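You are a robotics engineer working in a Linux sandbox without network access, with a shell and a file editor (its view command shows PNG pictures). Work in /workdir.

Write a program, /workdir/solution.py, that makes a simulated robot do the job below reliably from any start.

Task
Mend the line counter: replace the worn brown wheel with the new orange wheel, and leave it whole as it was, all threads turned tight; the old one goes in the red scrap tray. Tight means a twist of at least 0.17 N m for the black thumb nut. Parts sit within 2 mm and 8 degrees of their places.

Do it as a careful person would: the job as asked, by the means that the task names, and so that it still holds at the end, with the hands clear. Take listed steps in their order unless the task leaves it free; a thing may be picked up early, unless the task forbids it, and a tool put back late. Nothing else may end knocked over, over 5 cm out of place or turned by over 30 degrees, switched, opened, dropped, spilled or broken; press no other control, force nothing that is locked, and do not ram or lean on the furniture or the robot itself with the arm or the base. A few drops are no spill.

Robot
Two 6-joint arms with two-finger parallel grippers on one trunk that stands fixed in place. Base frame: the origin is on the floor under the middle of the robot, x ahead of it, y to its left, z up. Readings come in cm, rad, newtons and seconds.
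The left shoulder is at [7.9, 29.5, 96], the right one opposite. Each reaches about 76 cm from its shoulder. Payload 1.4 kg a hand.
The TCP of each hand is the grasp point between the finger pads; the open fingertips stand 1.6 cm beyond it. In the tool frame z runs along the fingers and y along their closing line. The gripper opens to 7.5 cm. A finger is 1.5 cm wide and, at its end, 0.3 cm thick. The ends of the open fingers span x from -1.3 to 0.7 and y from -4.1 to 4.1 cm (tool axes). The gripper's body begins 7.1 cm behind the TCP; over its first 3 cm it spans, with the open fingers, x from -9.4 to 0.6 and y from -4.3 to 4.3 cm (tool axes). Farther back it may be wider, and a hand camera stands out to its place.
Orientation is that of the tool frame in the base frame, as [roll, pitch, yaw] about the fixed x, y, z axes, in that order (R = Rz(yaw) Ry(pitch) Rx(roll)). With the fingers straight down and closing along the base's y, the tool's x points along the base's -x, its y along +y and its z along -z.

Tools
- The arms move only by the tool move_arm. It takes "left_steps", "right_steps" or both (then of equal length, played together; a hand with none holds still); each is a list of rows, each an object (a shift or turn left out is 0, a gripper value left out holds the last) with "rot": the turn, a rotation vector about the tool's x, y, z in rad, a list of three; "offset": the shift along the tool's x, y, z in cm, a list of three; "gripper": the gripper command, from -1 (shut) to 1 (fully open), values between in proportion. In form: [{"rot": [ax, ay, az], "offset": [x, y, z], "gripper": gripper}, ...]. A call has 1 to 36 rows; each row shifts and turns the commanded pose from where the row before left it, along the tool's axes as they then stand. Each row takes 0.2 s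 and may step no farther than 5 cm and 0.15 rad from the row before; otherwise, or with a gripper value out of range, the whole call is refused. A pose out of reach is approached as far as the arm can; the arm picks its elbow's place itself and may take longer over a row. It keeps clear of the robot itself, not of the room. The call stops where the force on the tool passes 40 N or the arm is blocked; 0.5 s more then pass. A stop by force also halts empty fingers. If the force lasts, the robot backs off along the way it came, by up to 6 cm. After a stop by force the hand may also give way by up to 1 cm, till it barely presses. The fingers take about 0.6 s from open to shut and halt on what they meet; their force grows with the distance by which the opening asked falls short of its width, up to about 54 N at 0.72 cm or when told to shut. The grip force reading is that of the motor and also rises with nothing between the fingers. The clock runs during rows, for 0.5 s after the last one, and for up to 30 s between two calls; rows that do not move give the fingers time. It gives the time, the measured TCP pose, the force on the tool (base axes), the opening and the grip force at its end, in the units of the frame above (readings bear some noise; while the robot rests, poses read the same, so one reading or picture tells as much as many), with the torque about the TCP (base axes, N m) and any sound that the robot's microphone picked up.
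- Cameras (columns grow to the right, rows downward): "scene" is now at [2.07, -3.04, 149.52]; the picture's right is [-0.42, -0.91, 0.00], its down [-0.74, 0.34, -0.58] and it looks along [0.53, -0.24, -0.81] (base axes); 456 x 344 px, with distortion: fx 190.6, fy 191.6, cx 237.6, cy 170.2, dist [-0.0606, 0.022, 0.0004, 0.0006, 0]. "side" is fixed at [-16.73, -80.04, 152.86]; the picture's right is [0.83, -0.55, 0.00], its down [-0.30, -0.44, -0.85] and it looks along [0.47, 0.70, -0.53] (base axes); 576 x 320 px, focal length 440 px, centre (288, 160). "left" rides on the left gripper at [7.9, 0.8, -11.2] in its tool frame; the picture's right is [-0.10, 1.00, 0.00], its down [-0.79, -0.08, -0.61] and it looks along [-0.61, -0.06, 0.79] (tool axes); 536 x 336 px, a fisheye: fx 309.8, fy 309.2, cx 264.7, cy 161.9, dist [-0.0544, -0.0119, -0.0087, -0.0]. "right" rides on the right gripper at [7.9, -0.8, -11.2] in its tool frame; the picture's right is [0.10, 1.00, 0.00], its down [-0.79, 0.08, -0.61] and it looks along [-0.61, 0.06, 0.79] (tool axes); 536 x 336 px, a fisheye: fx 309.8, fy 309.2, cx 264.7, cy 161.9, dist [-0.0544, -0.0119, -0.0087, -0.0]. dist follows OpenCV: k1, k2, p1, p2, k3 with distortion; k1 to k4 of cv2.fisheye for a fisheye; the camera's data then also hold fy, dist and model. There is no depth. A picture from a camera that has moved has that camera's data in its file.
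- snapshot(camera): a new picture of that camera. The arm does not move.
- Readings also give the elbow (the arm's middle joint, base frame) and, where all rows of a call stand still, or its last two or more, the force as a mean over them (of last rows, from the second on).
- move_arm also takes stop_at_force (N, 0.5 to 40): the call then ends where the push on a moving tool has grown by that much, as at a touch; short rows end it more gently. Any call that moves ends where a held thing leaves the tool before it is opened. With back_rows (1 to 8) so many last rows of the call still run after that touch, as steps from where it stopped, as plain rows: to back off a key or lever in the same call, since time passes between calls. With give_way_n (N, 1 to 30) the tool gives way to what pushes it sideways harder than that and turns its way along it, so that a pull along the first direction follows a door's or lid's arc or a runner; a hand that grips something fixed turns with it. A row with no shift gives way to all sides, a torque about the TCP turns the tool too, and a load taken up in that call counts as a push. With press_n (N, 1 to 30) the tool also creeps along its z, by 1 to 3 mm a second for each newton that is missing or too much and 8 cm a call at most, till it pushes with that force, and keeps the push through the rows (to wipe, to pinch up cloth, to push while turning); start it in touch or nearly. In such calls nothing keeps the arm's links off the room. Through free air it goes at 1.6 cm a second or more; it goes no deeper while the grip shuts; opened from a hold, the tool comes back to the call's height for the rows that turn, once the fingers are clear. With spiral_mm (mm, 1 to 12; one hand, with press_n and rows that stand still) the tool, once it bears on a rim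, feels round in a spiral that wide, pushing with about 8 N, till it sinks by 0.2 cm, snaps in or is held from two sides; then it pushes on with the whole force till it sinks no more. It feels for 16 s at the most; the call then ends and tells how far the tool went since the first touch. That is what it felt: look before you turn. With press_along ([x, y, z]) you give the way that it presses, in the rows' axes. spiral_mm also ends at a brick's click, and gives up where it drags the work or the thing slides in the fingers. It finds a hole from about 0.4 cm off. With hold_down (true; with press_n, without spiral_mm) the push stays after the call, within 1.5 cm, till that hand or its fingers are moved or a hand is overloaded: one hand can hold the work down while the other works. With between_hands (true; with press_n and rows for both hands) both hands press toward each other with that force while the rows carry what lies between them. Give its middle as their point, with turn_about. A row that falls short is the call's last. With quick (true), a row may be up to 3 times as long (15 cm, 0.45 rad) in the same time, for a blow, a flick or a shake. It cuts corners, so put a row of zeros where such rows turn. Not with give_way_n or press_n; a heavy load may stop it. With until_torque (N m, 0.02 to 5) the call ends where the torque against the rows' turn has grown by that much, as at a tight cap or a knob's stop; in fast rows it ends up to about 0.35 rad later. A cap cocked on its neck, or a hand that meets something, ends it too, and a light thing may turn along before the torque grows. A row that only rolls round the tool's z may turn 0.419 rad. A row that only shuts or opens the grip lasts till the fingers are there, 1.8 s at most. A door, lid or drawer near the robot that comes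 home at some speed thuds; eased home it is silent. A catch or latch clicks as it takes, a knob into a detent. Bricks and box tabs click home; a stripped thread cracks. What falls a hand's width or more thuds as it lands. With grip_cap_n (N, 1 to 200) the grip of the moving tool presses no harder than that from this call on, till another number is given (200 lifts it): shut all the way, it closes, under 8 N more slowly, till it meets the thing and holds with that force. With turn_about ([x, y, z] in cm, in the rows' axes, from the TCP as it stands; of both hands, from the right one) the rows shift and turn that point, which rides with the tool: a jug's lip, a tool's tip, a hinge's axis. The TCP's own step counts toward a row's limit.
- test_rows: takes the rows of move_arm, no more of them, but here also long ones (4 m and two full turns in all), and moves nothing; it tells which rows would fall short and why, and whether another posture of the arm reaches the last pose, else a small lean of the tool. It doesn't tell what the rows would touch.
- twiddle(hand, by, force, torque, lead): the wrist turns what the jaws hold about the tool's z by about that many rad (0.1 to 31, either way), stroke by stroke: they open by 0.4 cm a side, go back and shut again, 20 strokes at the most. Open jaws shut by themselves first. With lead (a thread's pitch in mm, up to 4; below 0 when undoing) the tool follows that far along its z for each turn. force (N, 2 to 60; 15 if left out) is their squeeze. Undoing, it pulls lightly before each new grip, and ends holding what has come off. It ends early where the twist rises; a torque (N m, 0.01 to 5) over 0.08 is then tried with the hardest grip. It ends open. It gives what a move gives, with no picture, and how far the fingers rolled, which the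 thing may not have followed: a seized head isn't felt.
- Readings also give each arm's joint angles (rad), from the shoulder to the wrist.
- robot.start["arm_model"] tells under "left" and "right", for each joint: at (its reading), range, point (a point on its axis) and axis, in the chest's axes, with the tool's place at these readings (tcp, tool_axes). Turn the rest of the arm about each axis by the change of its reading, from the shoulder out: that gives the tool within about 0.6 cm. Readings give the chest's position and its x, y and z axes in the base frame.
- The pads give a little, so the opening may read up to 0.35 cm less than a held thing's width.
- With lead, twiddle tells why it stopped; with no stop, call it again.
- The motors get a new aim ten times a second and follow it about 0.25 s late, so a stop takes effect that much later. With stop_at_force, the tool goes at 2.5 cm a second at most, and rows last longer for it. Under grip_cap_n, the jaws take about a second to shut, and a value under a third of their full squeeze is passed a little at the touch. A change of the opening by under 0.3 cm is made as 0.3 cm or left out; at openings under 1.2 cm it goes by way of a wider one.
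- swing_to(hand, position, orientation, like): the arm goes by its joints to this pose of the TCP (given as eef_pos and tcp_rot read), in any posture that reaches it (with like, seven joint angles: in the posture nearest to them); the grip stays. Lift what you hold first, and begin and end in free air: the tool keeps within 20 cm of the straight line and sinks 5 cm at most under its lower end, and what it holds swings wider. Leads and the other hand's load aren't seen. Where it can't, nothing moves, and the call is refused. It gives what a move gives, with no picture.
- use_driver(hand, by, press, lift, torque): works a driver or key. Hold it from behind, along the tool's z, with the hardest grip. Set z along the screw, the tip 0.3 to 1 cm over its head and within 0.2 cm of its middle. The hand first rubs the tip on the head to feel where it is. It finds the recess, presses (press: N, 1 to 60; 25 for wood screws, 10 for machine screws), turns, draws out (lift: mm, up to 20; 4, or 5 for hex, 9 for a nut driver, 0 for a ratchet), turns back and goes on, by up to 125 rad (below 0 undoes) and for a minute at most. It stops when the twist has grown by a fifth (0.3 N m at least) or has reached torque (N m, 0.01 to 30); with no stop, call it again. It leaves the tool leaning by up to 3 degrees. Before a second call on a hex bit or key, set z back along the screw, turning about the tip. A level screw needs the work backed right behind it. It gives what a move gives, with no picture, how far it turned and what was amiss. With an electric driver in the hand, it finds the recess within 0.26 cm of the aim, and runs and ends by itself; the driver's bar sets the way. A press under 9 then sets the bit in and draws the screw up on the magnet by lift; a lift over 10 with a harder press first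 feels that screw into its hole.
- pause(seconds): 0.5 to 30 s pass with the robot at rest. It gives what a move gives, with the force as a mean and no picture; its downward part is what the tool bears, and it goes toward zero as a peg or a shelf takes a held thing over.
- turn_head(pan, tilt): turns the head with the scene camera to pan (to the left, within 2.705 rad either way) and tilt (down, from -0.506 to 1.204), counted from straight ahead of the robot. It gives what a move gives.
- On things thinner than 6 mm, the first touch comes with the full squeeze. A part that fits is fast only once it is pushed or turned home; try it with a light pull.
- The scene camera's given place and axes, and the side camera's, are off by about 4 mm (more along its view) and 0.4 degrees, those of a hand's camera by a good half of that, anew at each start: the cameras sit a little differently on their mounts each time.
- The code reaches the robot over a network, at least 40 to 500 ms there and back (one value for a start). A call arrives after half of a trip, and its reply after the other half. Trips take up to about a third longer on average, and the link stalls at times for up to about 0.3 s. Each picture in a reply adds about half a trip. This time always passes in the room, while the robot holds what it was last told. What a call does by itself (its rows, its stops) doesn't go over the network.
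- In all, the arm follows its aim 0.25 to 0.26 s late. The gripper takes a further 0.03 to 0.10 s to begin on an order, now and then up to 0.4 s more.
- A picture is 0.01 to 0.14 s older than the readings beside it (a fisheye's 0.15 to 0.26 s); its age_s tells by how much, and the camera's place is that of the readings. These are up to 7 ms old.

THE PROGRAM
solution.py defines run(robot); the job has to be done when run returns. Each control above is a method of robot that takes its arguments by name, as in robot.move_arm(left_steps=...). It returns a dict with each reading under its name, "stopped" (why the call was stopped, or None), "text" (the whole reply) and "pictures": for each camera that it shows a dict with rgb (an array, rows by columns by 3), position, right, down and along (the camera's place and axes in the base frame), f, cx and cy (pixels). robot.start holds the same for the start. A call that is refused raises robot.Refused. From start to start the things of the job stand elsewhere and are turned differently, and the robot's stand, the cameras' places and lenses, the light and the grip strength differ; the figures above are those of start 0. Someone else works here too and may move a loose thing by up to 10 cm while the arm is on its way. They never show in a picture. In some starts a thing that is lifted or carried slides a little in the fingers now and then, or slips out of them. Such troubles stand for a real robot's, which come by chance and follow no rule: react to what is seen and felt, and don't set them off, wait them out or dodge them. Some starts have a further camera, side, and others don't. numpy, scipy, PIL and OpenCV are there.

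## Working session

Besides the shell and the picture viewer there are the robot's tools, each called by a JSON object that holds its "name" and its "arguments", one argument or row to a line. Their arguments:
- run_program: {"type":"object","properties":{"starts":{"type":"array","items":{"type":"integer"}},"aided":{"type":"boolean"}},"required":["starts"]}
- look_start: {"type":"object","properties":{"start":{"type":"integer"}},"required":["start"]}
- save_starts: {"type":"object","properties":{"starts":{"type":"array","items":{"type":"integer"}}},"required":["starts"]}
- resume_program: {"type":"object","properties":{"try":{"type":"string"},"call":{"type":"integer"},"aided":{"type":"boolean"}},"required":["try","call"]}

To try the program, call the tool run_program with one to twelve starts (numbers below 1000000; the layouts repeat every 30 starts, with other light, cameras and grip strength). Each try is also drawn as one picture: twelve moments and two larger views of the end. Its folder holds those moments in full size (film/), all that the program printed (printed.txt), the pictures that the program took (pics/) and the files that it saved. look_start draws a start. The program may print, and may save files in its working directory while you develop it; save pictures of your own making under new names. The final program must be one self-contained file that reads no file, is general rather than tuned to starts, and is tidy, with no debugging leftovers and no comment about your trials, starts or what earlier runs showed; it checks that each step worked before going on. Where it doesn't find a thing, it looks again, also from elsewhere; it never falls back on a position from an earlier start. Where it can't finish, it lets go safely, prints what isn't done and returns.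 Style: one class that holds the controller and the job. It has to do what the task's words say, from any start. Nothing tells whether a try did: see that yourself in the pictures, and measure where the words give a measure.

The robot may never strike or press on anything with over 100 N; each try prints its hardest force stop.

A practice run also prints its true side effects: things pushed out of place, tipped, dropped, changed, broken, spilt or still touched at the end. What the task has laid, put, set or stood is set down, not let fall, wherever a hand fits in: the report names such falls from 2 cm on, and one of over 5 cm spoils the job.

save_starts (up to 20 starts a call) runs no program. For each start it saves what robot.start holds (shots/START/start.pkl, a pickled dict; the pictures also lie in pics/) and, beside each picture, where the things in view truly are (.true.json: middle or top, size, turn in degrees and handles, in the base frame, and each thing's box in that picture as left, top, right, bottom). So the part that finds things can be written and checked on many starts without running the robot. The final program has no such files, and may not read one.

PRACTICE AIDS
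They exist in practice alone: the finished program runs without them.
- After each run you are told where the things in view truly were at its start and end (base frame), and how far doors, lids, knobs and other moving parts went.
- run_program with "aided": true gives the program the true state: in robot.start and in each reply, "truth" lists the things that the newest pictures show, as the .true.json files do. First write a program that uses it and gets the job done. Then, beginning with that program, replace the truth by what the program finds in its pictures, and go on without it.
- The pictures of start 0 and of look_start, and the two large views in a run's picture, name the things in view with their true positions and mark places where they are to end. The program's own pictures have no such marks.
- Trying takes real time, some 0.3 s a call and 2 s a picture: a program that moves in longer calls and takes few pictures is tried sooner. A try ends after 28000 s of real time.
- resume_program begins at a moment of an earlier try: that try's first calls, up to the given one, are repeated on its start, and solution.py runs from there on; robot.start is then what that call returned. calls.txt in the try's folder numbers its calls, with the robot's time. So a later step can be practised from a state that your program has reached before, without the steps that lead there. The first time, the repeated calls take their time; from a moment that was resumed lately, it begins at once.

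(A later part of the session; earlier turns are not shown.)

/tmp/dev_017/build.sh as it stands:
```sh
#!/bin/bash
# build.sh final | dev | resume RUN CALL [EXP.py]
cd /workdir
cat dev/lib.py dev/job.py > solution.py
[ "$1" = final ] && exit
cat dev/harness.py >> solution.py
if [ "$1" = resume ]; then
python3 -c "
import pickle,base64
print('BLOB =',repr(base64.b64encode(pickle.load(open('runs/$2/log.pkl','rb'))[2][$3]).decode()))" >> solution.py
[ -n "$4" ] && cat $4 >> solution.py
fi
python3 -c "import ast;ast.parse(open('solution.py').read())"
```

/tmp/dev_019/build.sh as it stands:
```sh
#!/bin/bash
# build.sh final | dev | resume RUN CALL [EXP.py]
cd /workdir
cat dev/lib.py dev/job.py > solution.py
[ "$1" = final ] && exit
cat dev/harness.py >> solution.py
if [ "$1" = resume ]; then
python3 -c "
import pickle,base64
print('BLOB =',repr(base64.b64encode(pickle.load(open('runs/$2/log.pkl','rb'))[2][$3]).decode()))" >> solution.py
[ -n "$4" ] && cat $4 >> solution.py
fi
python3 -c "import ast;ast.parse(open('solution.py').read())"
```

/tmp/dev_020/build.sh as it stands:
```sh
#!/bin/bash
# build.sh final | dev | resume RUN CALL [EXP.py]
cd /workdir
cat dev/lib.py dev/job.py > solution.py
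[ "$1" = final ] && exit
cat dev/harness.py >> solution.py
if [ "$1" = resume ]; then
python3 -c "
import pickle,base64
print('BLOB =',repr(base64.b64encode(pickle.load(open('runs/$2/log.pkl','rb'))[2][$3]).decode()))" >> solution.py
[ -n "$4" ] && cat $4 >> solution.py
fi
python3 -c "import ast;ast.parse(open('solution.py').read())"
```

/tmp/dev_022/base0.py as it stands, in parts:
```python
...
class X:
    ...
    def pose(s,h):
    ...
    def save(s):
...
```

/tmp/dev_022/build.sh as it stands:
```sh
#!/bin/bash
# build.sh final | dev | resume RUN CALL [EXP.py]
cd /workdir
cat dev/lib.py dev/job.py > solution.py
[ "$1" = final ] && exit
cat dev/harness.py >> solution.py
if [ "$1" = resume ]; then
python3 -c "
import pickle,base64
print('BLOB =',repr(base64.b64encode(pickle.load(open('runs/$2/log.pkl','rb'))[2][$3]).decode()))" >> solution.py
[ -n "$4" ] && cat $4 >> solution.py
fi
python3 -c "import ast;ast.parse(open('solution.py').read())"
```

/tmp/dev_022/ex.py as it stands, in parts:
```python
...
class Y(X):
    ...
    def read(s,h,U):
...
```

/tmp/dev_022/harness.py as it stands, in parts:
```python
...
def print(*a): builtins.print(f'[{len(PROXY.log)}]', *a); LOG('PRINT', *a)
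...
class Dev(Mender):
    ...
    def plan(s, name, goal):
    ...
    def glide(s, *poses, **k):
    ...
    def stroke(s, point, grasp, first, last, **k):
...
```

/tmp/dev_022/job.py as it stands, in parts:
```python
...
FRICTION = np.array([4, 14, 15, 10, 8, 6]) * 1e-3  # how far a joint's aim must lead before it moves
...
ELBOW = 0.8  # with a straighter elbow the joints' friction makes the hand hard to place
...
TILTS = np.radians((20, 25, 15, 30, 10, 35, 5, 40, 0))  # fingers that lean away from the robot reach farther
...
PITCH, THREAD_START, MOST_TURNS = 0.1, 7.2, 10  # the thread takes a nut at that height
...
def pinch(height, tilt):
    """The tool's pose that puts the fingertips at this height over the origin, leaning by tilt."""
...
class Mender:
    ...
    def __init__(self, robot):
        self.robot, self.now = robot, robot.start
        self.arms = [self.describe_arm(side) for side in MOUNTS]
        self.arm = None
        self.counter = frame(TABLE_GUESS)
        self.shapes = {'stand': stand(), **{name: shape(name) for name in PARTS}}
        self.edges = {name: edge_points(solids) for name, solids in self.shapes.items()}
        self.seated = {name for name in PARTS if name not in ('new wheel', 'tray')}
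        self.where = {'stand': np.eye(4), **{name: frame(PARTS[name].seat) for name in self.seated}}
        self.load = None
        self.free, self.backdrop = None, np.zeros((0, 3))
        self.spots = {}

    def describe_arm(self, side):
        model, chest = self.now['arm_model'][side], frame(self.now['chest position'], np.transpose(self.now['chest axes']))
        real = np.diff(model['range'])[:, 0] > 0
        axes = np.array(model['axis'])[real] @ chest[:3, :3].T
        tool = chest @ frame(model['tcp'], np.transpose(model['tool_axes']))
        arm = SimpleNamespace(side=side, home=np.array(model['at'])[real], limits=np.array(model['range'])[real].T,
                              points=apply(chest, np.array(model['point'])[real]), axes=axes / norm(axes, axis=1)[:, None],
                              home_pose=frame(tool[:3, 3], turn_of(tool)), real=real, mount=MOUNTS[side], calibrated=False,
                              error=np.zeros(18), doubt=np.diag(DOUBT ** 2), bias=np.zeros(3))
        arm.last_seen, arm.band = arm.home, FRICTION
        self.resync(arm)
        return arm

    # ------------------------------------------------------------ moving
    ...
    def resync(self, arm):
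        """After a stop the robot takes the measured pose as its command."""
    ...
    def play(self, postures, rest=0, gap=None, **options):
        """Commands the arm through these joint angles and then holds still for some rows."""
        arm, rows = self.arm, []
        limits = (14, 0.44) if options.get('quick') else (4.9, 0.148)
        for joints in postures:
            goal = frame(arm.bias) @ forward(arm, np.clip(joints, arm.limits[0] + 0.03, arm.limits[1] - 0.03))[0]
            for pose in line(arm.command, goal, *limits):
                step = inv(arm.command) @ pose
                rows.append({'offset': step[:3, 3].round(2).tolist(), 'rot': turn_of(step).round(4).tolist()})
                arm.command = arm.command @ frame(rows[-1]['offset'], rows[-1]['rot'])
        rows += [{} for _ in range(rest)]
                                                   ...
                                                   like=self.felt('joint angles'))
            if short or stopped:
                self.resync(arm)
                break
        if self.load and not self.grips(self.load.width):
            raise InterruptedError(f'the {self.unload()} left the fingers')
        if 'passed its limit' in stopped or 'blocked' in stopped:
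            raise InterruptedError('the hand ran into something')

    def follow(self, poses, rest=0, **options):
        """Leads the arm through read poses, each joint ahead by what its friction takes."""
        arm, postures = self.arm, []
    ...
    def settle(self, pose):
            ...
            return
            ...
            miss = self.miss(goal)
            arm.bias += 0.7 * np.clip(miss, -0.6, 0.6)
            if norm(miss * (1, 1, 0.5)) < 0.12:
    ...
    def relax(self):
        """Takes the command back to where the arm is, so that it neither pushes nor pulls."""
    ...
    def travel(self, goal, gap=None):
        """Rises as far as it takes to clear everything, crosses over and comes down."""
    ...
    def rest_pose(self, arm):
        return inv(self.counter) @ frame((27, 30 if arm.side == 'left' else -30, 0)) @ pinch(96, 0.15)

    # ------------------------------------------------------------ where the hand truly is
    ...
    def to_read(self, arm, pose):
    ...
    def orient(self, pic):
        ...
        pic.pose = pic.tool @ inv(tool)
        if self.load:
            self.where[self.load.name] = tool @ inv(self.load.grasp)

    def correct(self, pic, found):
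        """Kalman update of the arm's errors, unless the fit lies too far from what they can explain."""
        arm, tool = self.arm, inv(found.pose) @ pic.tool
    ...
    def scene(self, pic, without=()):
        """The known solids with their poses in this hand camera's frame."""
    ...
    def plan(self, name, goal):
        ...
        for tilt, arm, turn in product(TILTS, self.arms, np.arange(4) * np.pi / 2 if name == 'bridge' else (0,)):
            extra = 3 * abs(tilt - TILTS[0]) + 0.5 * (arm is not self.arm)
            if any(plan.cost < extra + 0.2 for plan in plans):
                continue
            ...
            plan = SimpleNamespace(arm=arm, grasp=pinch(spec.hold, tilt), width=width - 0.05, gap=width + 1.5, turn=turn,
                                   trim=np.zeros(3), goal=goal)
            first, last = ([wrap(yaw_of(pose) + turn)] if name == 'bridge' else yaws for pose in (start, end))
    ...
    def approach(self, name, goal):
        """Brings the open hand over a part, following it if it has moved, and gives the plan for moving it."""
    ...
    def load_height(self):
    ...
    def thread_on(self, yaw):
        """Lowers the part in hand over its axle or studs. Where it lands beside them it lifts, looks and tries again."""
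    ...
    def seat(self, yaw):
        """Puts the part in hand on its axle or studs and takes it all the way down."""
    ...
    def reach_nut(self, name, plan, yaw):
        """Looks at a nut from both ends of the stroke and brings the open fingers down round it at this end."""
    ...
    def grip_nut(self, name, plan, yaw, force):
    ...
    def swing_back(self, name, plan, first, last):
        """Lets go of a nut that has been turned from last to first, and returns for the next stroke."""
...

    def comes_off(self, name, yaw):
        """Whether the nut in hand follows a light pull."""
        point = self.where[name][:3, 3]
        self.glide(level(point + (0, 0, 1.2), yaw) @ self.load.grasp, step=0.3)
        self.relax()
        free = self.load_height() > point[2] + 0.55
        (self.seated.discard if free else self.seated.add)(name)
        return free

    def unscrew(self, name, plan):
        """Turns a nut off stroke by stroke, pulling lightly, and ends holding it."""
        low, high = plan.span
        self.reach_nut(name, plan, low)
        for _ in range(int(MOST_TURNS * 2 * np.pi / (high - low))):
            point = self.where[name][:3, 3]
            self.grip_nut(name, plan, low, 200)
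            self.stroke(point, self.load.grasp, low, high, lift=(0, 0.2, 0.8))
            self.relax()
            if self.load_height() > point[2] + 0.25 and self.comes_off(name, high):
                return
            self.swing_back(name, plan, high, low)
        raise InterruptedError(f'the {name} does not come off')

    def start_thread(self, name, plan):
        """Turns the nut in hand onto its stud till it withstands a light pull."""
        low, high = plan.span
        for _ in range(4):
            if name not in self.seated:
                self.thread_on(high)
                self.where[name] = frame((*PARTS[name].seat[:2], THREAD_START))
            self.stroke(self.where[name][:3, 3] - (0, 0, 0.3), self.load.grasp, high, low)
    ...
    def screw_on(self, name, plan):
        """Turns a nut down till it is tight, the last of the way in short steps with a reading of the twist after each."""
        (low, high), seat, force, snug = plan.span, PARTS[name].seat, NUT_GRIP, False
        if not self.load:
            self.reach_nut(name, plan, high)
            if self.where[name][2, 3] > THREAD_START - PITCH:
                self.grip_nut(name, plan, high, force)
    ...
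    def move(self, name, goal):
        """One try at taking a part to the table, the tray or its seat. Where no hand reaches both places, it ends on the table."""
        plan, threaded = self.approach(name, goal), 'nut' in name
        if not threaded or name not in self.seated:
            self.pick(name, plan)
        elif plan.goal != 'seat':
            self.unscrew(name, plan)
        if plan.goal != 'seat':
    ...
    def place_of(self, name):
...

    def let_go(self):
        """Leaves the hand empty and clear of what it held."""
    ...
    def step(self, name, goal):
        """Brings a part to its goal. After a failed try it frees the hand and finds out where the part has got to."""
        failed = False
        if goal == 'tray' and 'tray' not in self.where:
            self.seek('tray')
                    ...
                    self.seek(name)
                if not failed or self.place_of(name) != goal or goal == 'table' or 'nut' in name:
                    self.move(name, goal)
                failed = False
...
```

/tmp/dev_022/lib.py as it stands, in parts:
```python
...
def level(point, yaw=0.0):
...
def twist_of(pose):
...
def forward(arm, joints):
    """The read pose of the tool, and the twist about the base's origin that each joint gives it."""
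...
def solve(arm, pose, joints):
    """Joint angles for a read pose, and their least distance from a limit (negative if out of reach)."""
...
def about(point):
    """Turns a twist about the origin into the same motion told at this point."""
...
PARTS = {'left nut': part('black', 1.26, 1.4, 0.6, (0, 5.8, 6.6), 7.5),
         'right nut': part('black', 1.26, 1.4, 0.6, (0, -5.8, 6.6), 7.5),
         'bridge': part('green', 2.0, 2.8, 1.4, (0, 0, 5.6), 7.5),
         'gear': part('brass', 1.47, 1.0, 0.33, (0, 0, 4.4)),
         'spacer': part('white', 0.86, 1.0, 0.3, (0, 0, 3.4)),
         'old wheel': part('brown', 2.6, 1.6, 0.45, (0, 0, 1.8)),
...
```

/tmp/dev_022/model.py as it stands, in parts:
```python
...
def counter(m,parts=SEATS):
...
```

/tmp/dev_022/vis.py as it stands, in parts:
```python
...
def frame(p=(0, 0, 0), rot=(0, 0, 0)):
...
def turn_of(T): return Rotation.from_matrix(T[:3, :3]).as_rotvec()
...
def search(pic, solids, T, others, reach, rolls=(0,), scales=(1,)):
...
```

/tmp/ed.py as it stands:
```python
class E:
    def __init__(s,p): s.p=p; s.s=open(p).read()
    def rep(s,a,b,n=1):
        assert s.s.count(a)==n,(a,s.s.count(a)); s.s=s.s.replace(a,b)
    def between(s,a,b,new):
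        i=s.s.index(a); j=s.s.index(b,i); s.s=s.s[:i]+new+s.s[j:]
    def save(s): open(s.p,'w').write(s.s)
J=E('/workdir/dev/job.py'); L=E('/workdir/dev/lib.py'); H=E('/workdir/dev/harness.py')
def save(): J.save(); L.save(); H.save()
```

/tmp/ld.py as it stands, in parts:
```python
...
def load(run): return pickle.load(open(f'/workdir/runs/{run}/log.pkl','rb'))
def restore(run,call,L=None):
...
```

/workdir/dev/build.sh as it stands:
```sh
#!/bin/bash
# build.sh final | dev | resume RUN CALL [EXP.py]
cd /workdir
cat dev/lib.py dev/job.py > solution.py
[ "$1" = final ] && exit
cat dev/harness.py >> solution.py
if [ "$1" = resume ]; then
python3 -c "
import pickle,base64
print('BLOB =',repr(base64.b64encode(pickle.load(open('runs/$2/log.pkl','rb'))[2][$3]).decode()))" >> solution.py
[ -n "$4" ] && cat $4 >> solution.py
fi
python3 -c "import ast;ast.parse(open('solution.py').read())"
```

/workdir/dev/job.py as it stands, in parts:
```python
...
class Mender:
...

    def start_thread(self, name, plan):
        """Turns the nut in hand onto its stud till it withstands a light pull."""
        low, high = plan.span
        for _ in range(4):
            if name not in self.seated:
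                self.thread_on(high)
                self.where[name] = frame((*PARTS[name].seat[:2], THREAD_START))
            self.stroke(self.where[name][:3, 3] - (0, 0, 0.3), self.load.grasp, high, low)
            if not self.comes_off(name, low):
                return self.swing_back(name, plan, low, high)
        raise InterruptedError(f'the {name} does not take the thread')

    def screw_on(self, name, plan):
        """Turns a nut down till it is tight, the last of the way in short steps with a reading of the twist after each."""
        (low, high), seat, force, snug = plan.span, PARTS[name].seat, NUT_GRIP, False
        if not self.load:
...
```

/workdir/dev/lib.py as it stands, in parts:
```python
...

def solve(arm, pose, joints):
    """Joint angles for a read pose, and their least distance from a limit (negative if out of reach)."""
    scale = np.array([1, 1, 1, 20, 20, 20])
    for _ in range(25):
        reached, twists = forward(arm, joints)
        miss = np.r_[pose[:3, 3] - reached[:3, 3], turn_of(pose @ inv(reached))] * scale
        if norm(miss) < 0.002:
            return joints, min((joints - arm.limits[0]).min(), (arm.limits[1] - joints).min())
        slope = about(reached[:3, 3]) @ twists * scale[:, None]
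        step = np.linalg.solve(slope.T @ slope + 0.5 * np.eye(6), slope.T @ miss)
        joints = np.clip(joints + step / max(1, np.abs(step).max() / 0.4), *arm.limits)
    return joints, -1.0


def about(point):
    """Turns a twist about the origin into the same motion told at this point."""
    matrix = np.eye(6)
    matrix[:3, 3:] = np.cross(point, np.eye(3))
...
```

View /tmp/s.png

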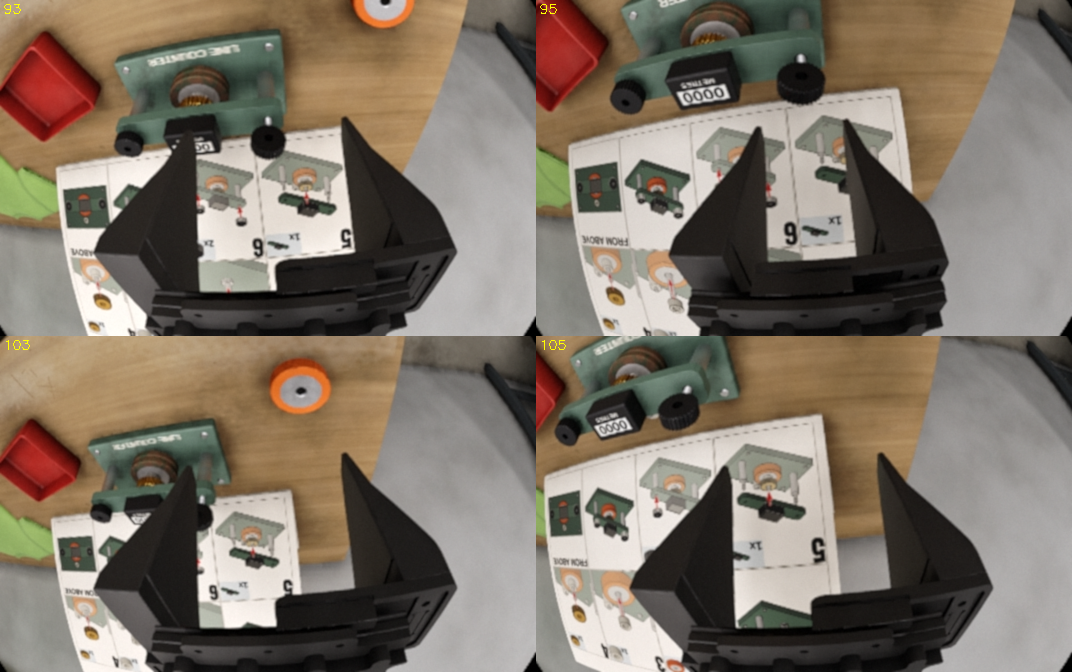

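```bash
cd /workdir && ls shots | head -40 | tr '\n' ' '; python3 - <<'E'
from PIL import Image
import glob
fs=sorted(glob.glob('/workdir/shots/*/pics/*side.png'))[:6]
print(len(glob.glob('/workdir/shots/*/pics/*side.png')))
ims=[Image.open(f).convert('RGB').resize((432,240)) for f in fs]
gs=sorted(glob.glob('/workdir/shots/*/pics/*scene.png'))[3:21:3]
ims+=[Image.open(f).convert('RGB').resize((432,326)) for f in gs]
S=Image.new('RGB',(1296,480+652))
for i,im in enumerate(ims[:len(fs)]): S.paste(im,(i%3*432,i//3*240))
for i,im in enumerate(ims[len(fs):]): S.paste(im,(i%3*432,480+i//3*326))
S.save('/tmp/s.png')
E
```

```text
0 1 10 11 12 13 14 15 16 17 18 19 2 20 21 22 23 24 25 26 27 28 29 3 4 5 6 7 8 9 30
```

View /tmp/s.png

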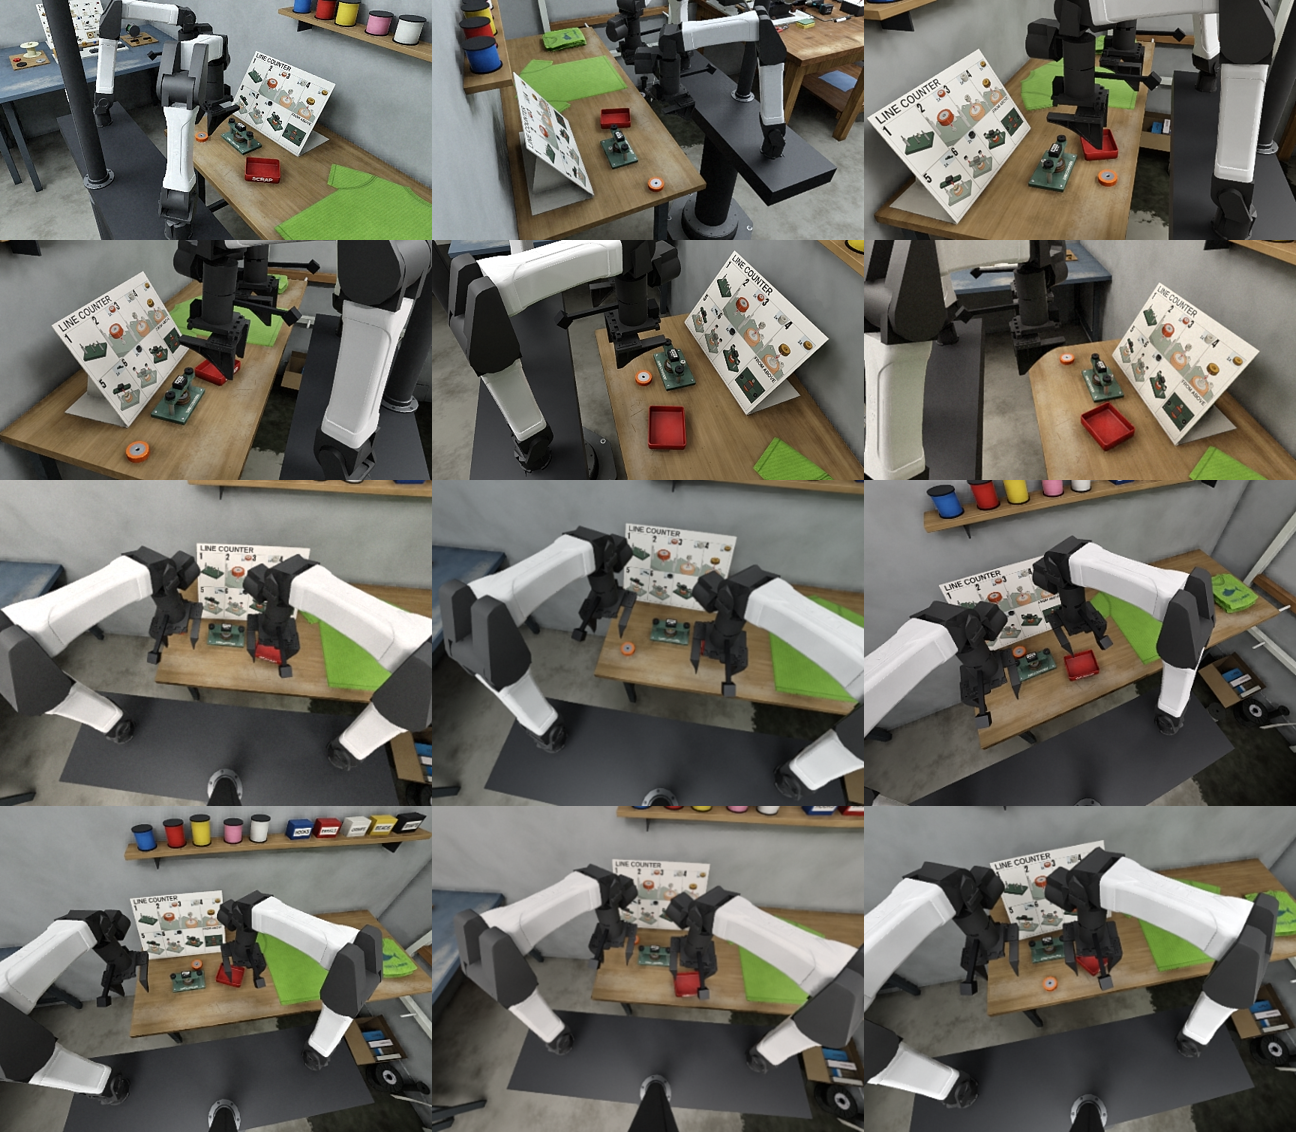

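```bash
cd /workdir
python3 - <<'E'
exec(open('/tmp/ed.py').read())
L.between('def solve(', 'def about(', '''def solve(arm, pose, joints):
    """The joint angles nearest to a read pose, and their least distance from a limit (negative if out of reach)."""
    scale, (low, high) = np.array([1, 1, 1, 20, 20, 20]), arm.limits
    for _ in range(25):
        reached, twists = forward(arm, joints)
        miss = np.r_[pose[:3, 3] - reached[:3, 3], turn_of(pose @ inv(reached))] * scale
        if norm(miss) < 0.002:
            return joints, min((joints - low).min(), (high - joints).min())
        slope = about(reached[:3, 3]) @ twists * scale[:, None]
        for _ in range(2):
            step = np.linalg.solve(slope.T @ slope + 0.5 * np.eye(6), slope.T @ miss)
            slope[:, np.where(step < 0, joints <= low, joints >= high)] = 0
        joints = np.clip(joints + step / max(1, np.abs(step).max() / 0.4), low, high)
    return joints, -1.0


''')
J.rep('''        arm.last_seen, arm.band = arm.home, FRICTION
''','''        arm.last_seen, arm.band = arm.home, FRICTION
        arm.limits += [[0.03], [-0.03]]
        arm.limits[0, 2] = ELBOW / 2
''')
J.rep("forward(arm, np.clip(joints, arm.limits[0] + 0.03, arm.limits[1] - 0.03))[0]","forward(arm, joints)[0]")
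J.rep('''            if short or stopped:
                self.resync(arm)
                break
''','''            if short or stopped:
                shortfall = norm(self.miss(arm.command))
                self.resync(arm)
                break
''')
save()
E
python3 - <<'E'
exec(open('/tmp/ld.py').read())
import collections
# distribution of elbow angles met in good runs
for run in sorted(glob.glob('/workdir/runs/022_*')):
    start,log,states=pickle.load(open(run+'/log.pkl','rb'))
    el=[];j4=[];j6=[]
    for n,a,r in log:
        if n=='move_arm':
            s='left' if 'left_steps' in a else 'right'
            q=r[s+'_joint angles']; el.append(q[3]); j4.append(q[4]); j6.append(abs(q[6]))
    el=np.array(el); print(run[-7:],'elbow min %.2f p5 %.2f'%(el.min(),np.percentile(el,5)),'j4 max %.2f'%max(j4),'j6 %.2f'%max(j6))
E
```

```text
start13 elbow min 0.91 p5 0.96 j4 max 1.36 j6 1.91
start18 elbow min 0.72 p5 0.84 j4 max 1.44 j6 1.85
start19 elbow min 0.35 p5 0.64 j4 max 1.53 j6 1.61
start21 elbow min 0.92 p5 1.00 j4 max 1.40 j6 1.90
start23 elbow min 0.70 p5 0.83 j4 max 1.37 j6 1.84
start24 elbow min 0.85 p5 1.01 j4 max 1.33 j6 1.94
start25 elbow min 0.50 p5 0.68 j4 max 1.49 j6 1.70
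start26 elbow min 0.79 p5 0.91 j4 max 1.27 j6 1.85
start29 elbow min 0.65 p5 0.80 j4 max 1.40 j6 1.89
start36 elbow min 0.34 p5 0.73 j4 max 1.37 j6 1.87
start44 elbow min 0.31 p5 0.53 j4 max 1.56 j6 1.92
start67 elbow min 0.80 p5 0.85 j4 max 1.33 j6 1.81
```

```bash
cd /workdir && python3 - <<'E'
exec(open('/tmp/ed.py').read())
J.rep('''                shortfall = norm(self.miss(arm.command))
''','''                short = short and norm(self.miss(arm.command)) > 1.5
''')
J.rep('''            raise InterruptedError('the hand ran into something')
''','''            raise InterruptedError('the hand ran into something')
        if short:
            raise InterruptedError('the hand does not get there')
''')
J.rep("arm.bias += 0.7 * np.clip(miss, -0.6, 0.6)","arm.bias = np.clip(arm.bias + 0.7 * np.clip(miss, -0.6, 0.6), -0.8, 0.8)")
J.rep('''        return inv(self.counter) @ frame((27, 30 if arm.side == 'left' else -30, 0)) @ pinch(96, 0.15)
''','''        outward = 1 if arm.side == 'left' else -1
        return inv(self.counter) @ level((23, 42 * outward, 0), 0.6 * outward) @ pinch(96, 0.15)
''')
J.between('    def comes_off(', '    def start_thread(', '''    def comes_off(self, name, yaw):
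        """Whether the nut in hand follows a light pull, or a firmer one if the first leaves it in doubt."""
        point = self.where[name][:3, 3]
        for pull in 1.2, 2.0:
            self.glide(level(point + (0, 0, pull), yaw) @ self.load.grasp, step=0.3)
            rise = self.load_height() - point[2]
            if not 0.3 < rise < 0.9:
                break
        self.relax()
        (self.seated.discard if rise > 0.8 else self.seated.add)(name)
        return name not in self.seated

    def over_stud(self, name, yaw):
        return level((*PARTS[name].seat[:2], PARTS[name].pin + 1.8), yaw) @ self.load.grasp

    def unscrew(self, name, plan):
        """Turns a nut off stroke by stroke, pulling lightly, and ends holding it."""
        low, high = plan.span
        self.reach_nut(name, plan, low)
        for _ in range(int(MOST_TURNS * 2 * np.pi / (high - low))):
            point = self.where[name][:3, 3]
            self.grip_nut(name, plan, low, 200)
            self.stroke(point, self.load.grasp, low, high, lift=(0, 0.2, 0.8))
            self.relax()
            if self.load_height() > point[2] + 0.25 and self.comes_off(name, high):
                return self.glide(self.over_stud(name, high), self.over_stud(name, plan.yaw), step=1.0, rest=0)
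            self.swing_back(name, plan, high, low)
        raise InterruptedError(f'the {name} does not come off')

''')
J.rep('''        if not self.load:
            self.reach_nut(name, plan, high)
''','''        if self.load:
            self.travel(self.over_stud(name, plan.end_yaw))
        else:
            self.reach_nut(name, plan, high)
''')
# planning: vary after failures
J.rep("extra = 3 * abs(tilt - TILTS[0]) + 0.5 * (arm is not self.arm)\n","extra = 3 * abs(tilt - TILTS[0]) + 0.5 * (arm is not self.arm) + self.tried.count((arm.side, tilt))\n")
J.rep("trim=np.zeros(3), goal=goal)","tilt=tilt, trim=np.zeros(3), goal=goal)")
J.rep("        self.spots = {}\n","        self.spots, self.tried = {}, []\n")
J.rep('''        plan, threaded = self.approach(name, goal), 'nut' in name
''','''        plan, threaded = self.approach(name, goal), 'nut' in name
        if self.finished(name, goal):
            return
        self.tried.append((plan.arm.side, plan.tilt))
''')
J.rep('''    def let_go(self):''','''    def finished(self, name, goal):
        """Whether a look is enough to tell that a step is done: a nut has to be felt tight."""
        return goal != 'table' and 'nut' not in name and self.place_of(name) == goal

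    def let_go(self):''')
J.rep('''                if not failed or self.place_of(name) != goal or goal == 'table' or 'nut' in name:
''','''                if not (failed and self.finished(name, goal)):
''')
J.rep("        failed = False\n        if goal == 'tray'","        failed, self.tried = False, []\n        if goal == 'tray'")
save()
E
cat > /tmp/t1.py <<'E'
exec(open('/tmp/ld.py').read())
L=load('022_start44'); start,log,states=L
m=restore('022_start44',512,L); arm=m.arm
arm.limits+=[[0.03],[-0.03]]; arm.limits[0,2]=0.4
q=np.array(log[514][2]['left_joint angles'])[arm.real]
goal=m.to_read(arm,level((0,5.8,8.4),np.radians(80))@m.load.grasp)
print(q, solve(arm,goal,q), solve(arm,goal,arm.home))
for h in (9.3,10.5,11.5,13):
    goal=m.to_read(arm,level((0,5.8,h),np.radians(80))@m.load.grasp); j,r=solve(arm,goal,arm.home)
    print(h,j,r,twist_of(inv(goal)@forward(arm,j)[0]))
for a in m.arms: print(solve(a,m.counter@m.rest_pose(a),a.home))
E
python3 /tmp/t1.py
```

```text
[0.43 1.23 0.32 1.54 1.82 1.85] (array([0.42, 1.14, 0.61, 1.51, 1.84, 1.9 ]), -1.0) (array([0.42, 1.14, 0.61, 1.51, 1.84, 1.9 ]), -1.0)
9.3 [0.42 1.11 0.63 1.51 1.84 1.89] -1.0 [-0.05  0.21  0.15  0.02  0.01 -0.  ]
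10.5 [0.41 1.08 0.65 1.51 1.84 1.89] -1.0 [-0.08  0.33  0.24  0.03  0.01 -0.  ]
11.5 [0.41 1.05 0.67 1.51 1.84 1.89] -1.0 [-0.1   0.43  0.33  0.04  0.02 -0.  ]
13 [0.41 1.01 0.69 1.51 1.83 1.88] -1.0 [-0.13  0.57  0.48  0.06  0.02 -0.01]
(array([-0.61, -0.22,  2.02,  1.19,  1.57, -0.01]), np.float64(0.31343494308502096))
(array([-0.61, -0.22,  2.02,  1.19,  1.57, -0.01]), np.float64(0.3437069022235657))
```

```bash
cd /workdir && python3 - <<'E'
import glob,re
for f in sorted(glob.glob('runs/02[02]_*/dbg.txt')):
    lines=open(f).read().split('\n'); out=[]
    for i,l in enumerate(lines):
        if 'MARK' in l and 'nut -> seat' in l:
            seq=''; span=''
            for k in lines[i+1:]:
                if 'MARK' in k: break
                if ' plan ' in k and not span: span=re.search(r'tilt (\d+).*?\[(.*?)\]',k).expand(r'\1/\2').replace('0., 0., ','').replace(' ','')
                if 'stroke' in k:
                    grip=float(re.search(r'grip (\S+)',k)[1])
                    if grip>3: break
                    seq+='S(%s)'%re.search(r', *(\S+)\]\), ',k[k.index('true'):])[1]
                elif 'glide miss' in k and 'load' in k and seq.endswith(')'): seq+='p%s '%re.search(r'load \[.* (\S+)\] true',k)[1]
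                elif 'sight' in k and 'nut' in k: seq+='.'
            out.append(span+' '+seq)
    print(f[5:-8],' | '.join(out))
E
```

```text
020_start1 10/-100.,80. ...S(7.1)p7.27  | 10/-80.,100. ...S(7.1)p7.3 
020_start11 20/-100.,80. ...S(7.1)p7.23  | 25/-100.,30. .....S(7.2)p7.66 
020_start12 20/-30.,90. ...S(7.2)p7.3  | 30/2-70.,100. ...S(7.1)p7.26 
020_start13 
020_start14 20/-90.,70. ...S(7.2)p7.29  | 30/-70.,20. ...S(7.2)p7.4 
020_start22 20/-100.,80. ...S(7.1)p7.37  | 20/-100.,30. ...S(7.2)p7.38 
020_start28 20/-30.,90. ...S(7.2)p7.38  | 15/-80.,100. ...S(7.1)p7.31 
020_start3 20/-100.,80. ...S(7.1)p7.36  | 20/-100.,30. ...S(7.2)p7.29 
020_start4 15/-100.,70. ...S(7.1)p7.28  | 30/-100.,10. ...S(7.2)p7.41 
020_start5 25/-40.,90. ...S(7.2)p7.37  | 20/-80.,100. ...S(7.1)p7.35 
020_start7 20/-100.,70. ...S(7.1)p7.31  | 20/-70.,100. .............S(7.1)p7.2 
020_start8 20/-100.,70. ...S(7.2)p7.31  | 30/4-60.,100. .....S(7.2)p7.47 
022_start13 
022_start18 20/-100.,70. .....S(7.1)p7.26  | 30/-90.,10. ...S(7.2)p7.37 
022_start19 15/-100.,70. .....S(7.1)p7.28  | 30/-80.,10. ...S(7.2)p7.73 
022_start21 20/-100.,80. ...S(7.1)p7.29  | 20/-40.,100. ...S(7.2)p7.37 
022_start23 20/-40.,90. ...S(7.2)p7.24  | 30/2-70.,100. ...S(7.1)p7.39 
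022_start24 20/-100.,70. ...S(7.2)p7.25  | 25/2-70.,100. .....S(7.1)p7.38 
022_start25 20/-100.,50. .....S(7.2)p7.21  | 30/-90.,10. .....S(7.2)p7.26 
022_start26 20/-40.,100. .....S(7.2)p7.25  | 30/-70.,100. .....S(7.1)p7.36 
022_start29 20/-100.,40. ...S(7.2)p7.27  | 20/-80.,100. ...S(7.1)p7.24 
022_start36 15/-100.,30. ...S(7.2)p7.28  | 25/-50.,30. ...S(7.2)p7.28 
022_start44 20/-100.,80. .........................S(7.3)p7.27 
022_start67 20/-100.,70. .....S(7.1)p7.32  | 30/-100.,10. ...S(7.2)p7.44 
```

```bash
cd /workdir && python3 - <<'E'
exec(open('/tmp/ed.py').read())
J.rep('''        if self.load:
            self.travel(self.over_stud(name, plan.end_yaw))
        else:
            self.reach_nut(name, plan, high)
''','''        if not self.load:
            self.reach_nut(name, plan, high)
''')
J.between('    def start_thread(', '    def screw_on(', '''    def start_thread(self, name, plan):
        """Turns the nut in hand onto its stud till it withstands a light pull."""
        (low, high), seat = plan.span, PARTS[name].seat
        for attempt in range(4):
            yaw = high
            if name not in self.seated:
                yaw = min(high, max(plan.end_yaw, low + 1.5 + 0.5 * attempt))
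                self.thread_on(yaw)
                self.where[name] = frame((*seat[:2], THREAD_START))
            self.stroke(self.where[name][:3, 3] - (0, 0, 0.3), self.load.grasp, yaw, low)
            if not self.comes_off(name, low):
                return self.swing_back(name, plan, low, high)
        raise InterruptedError(f'the {name} does not take the thread')

''')
J.rep('''    def over_stud(self, name, yaw):
        return level((*PARTS[name].seat[:2], PARTS[name].pin + 1.8), yaw) @ self.load.grasp

''','')
J.rep('''                return self.glide(self.over_stud(name, high), self.over_stud(name, plan.yaw), step=1.0, rest=0)
''','''                return self.glide(*(level(point + (0, 0, 2), yaw) @ self.load.grasp for yaw in (high, plan.yaw)), step=1.0, rest=0)
''')
save()
E
dev/build.sh dev
```

```text
(no output)
```

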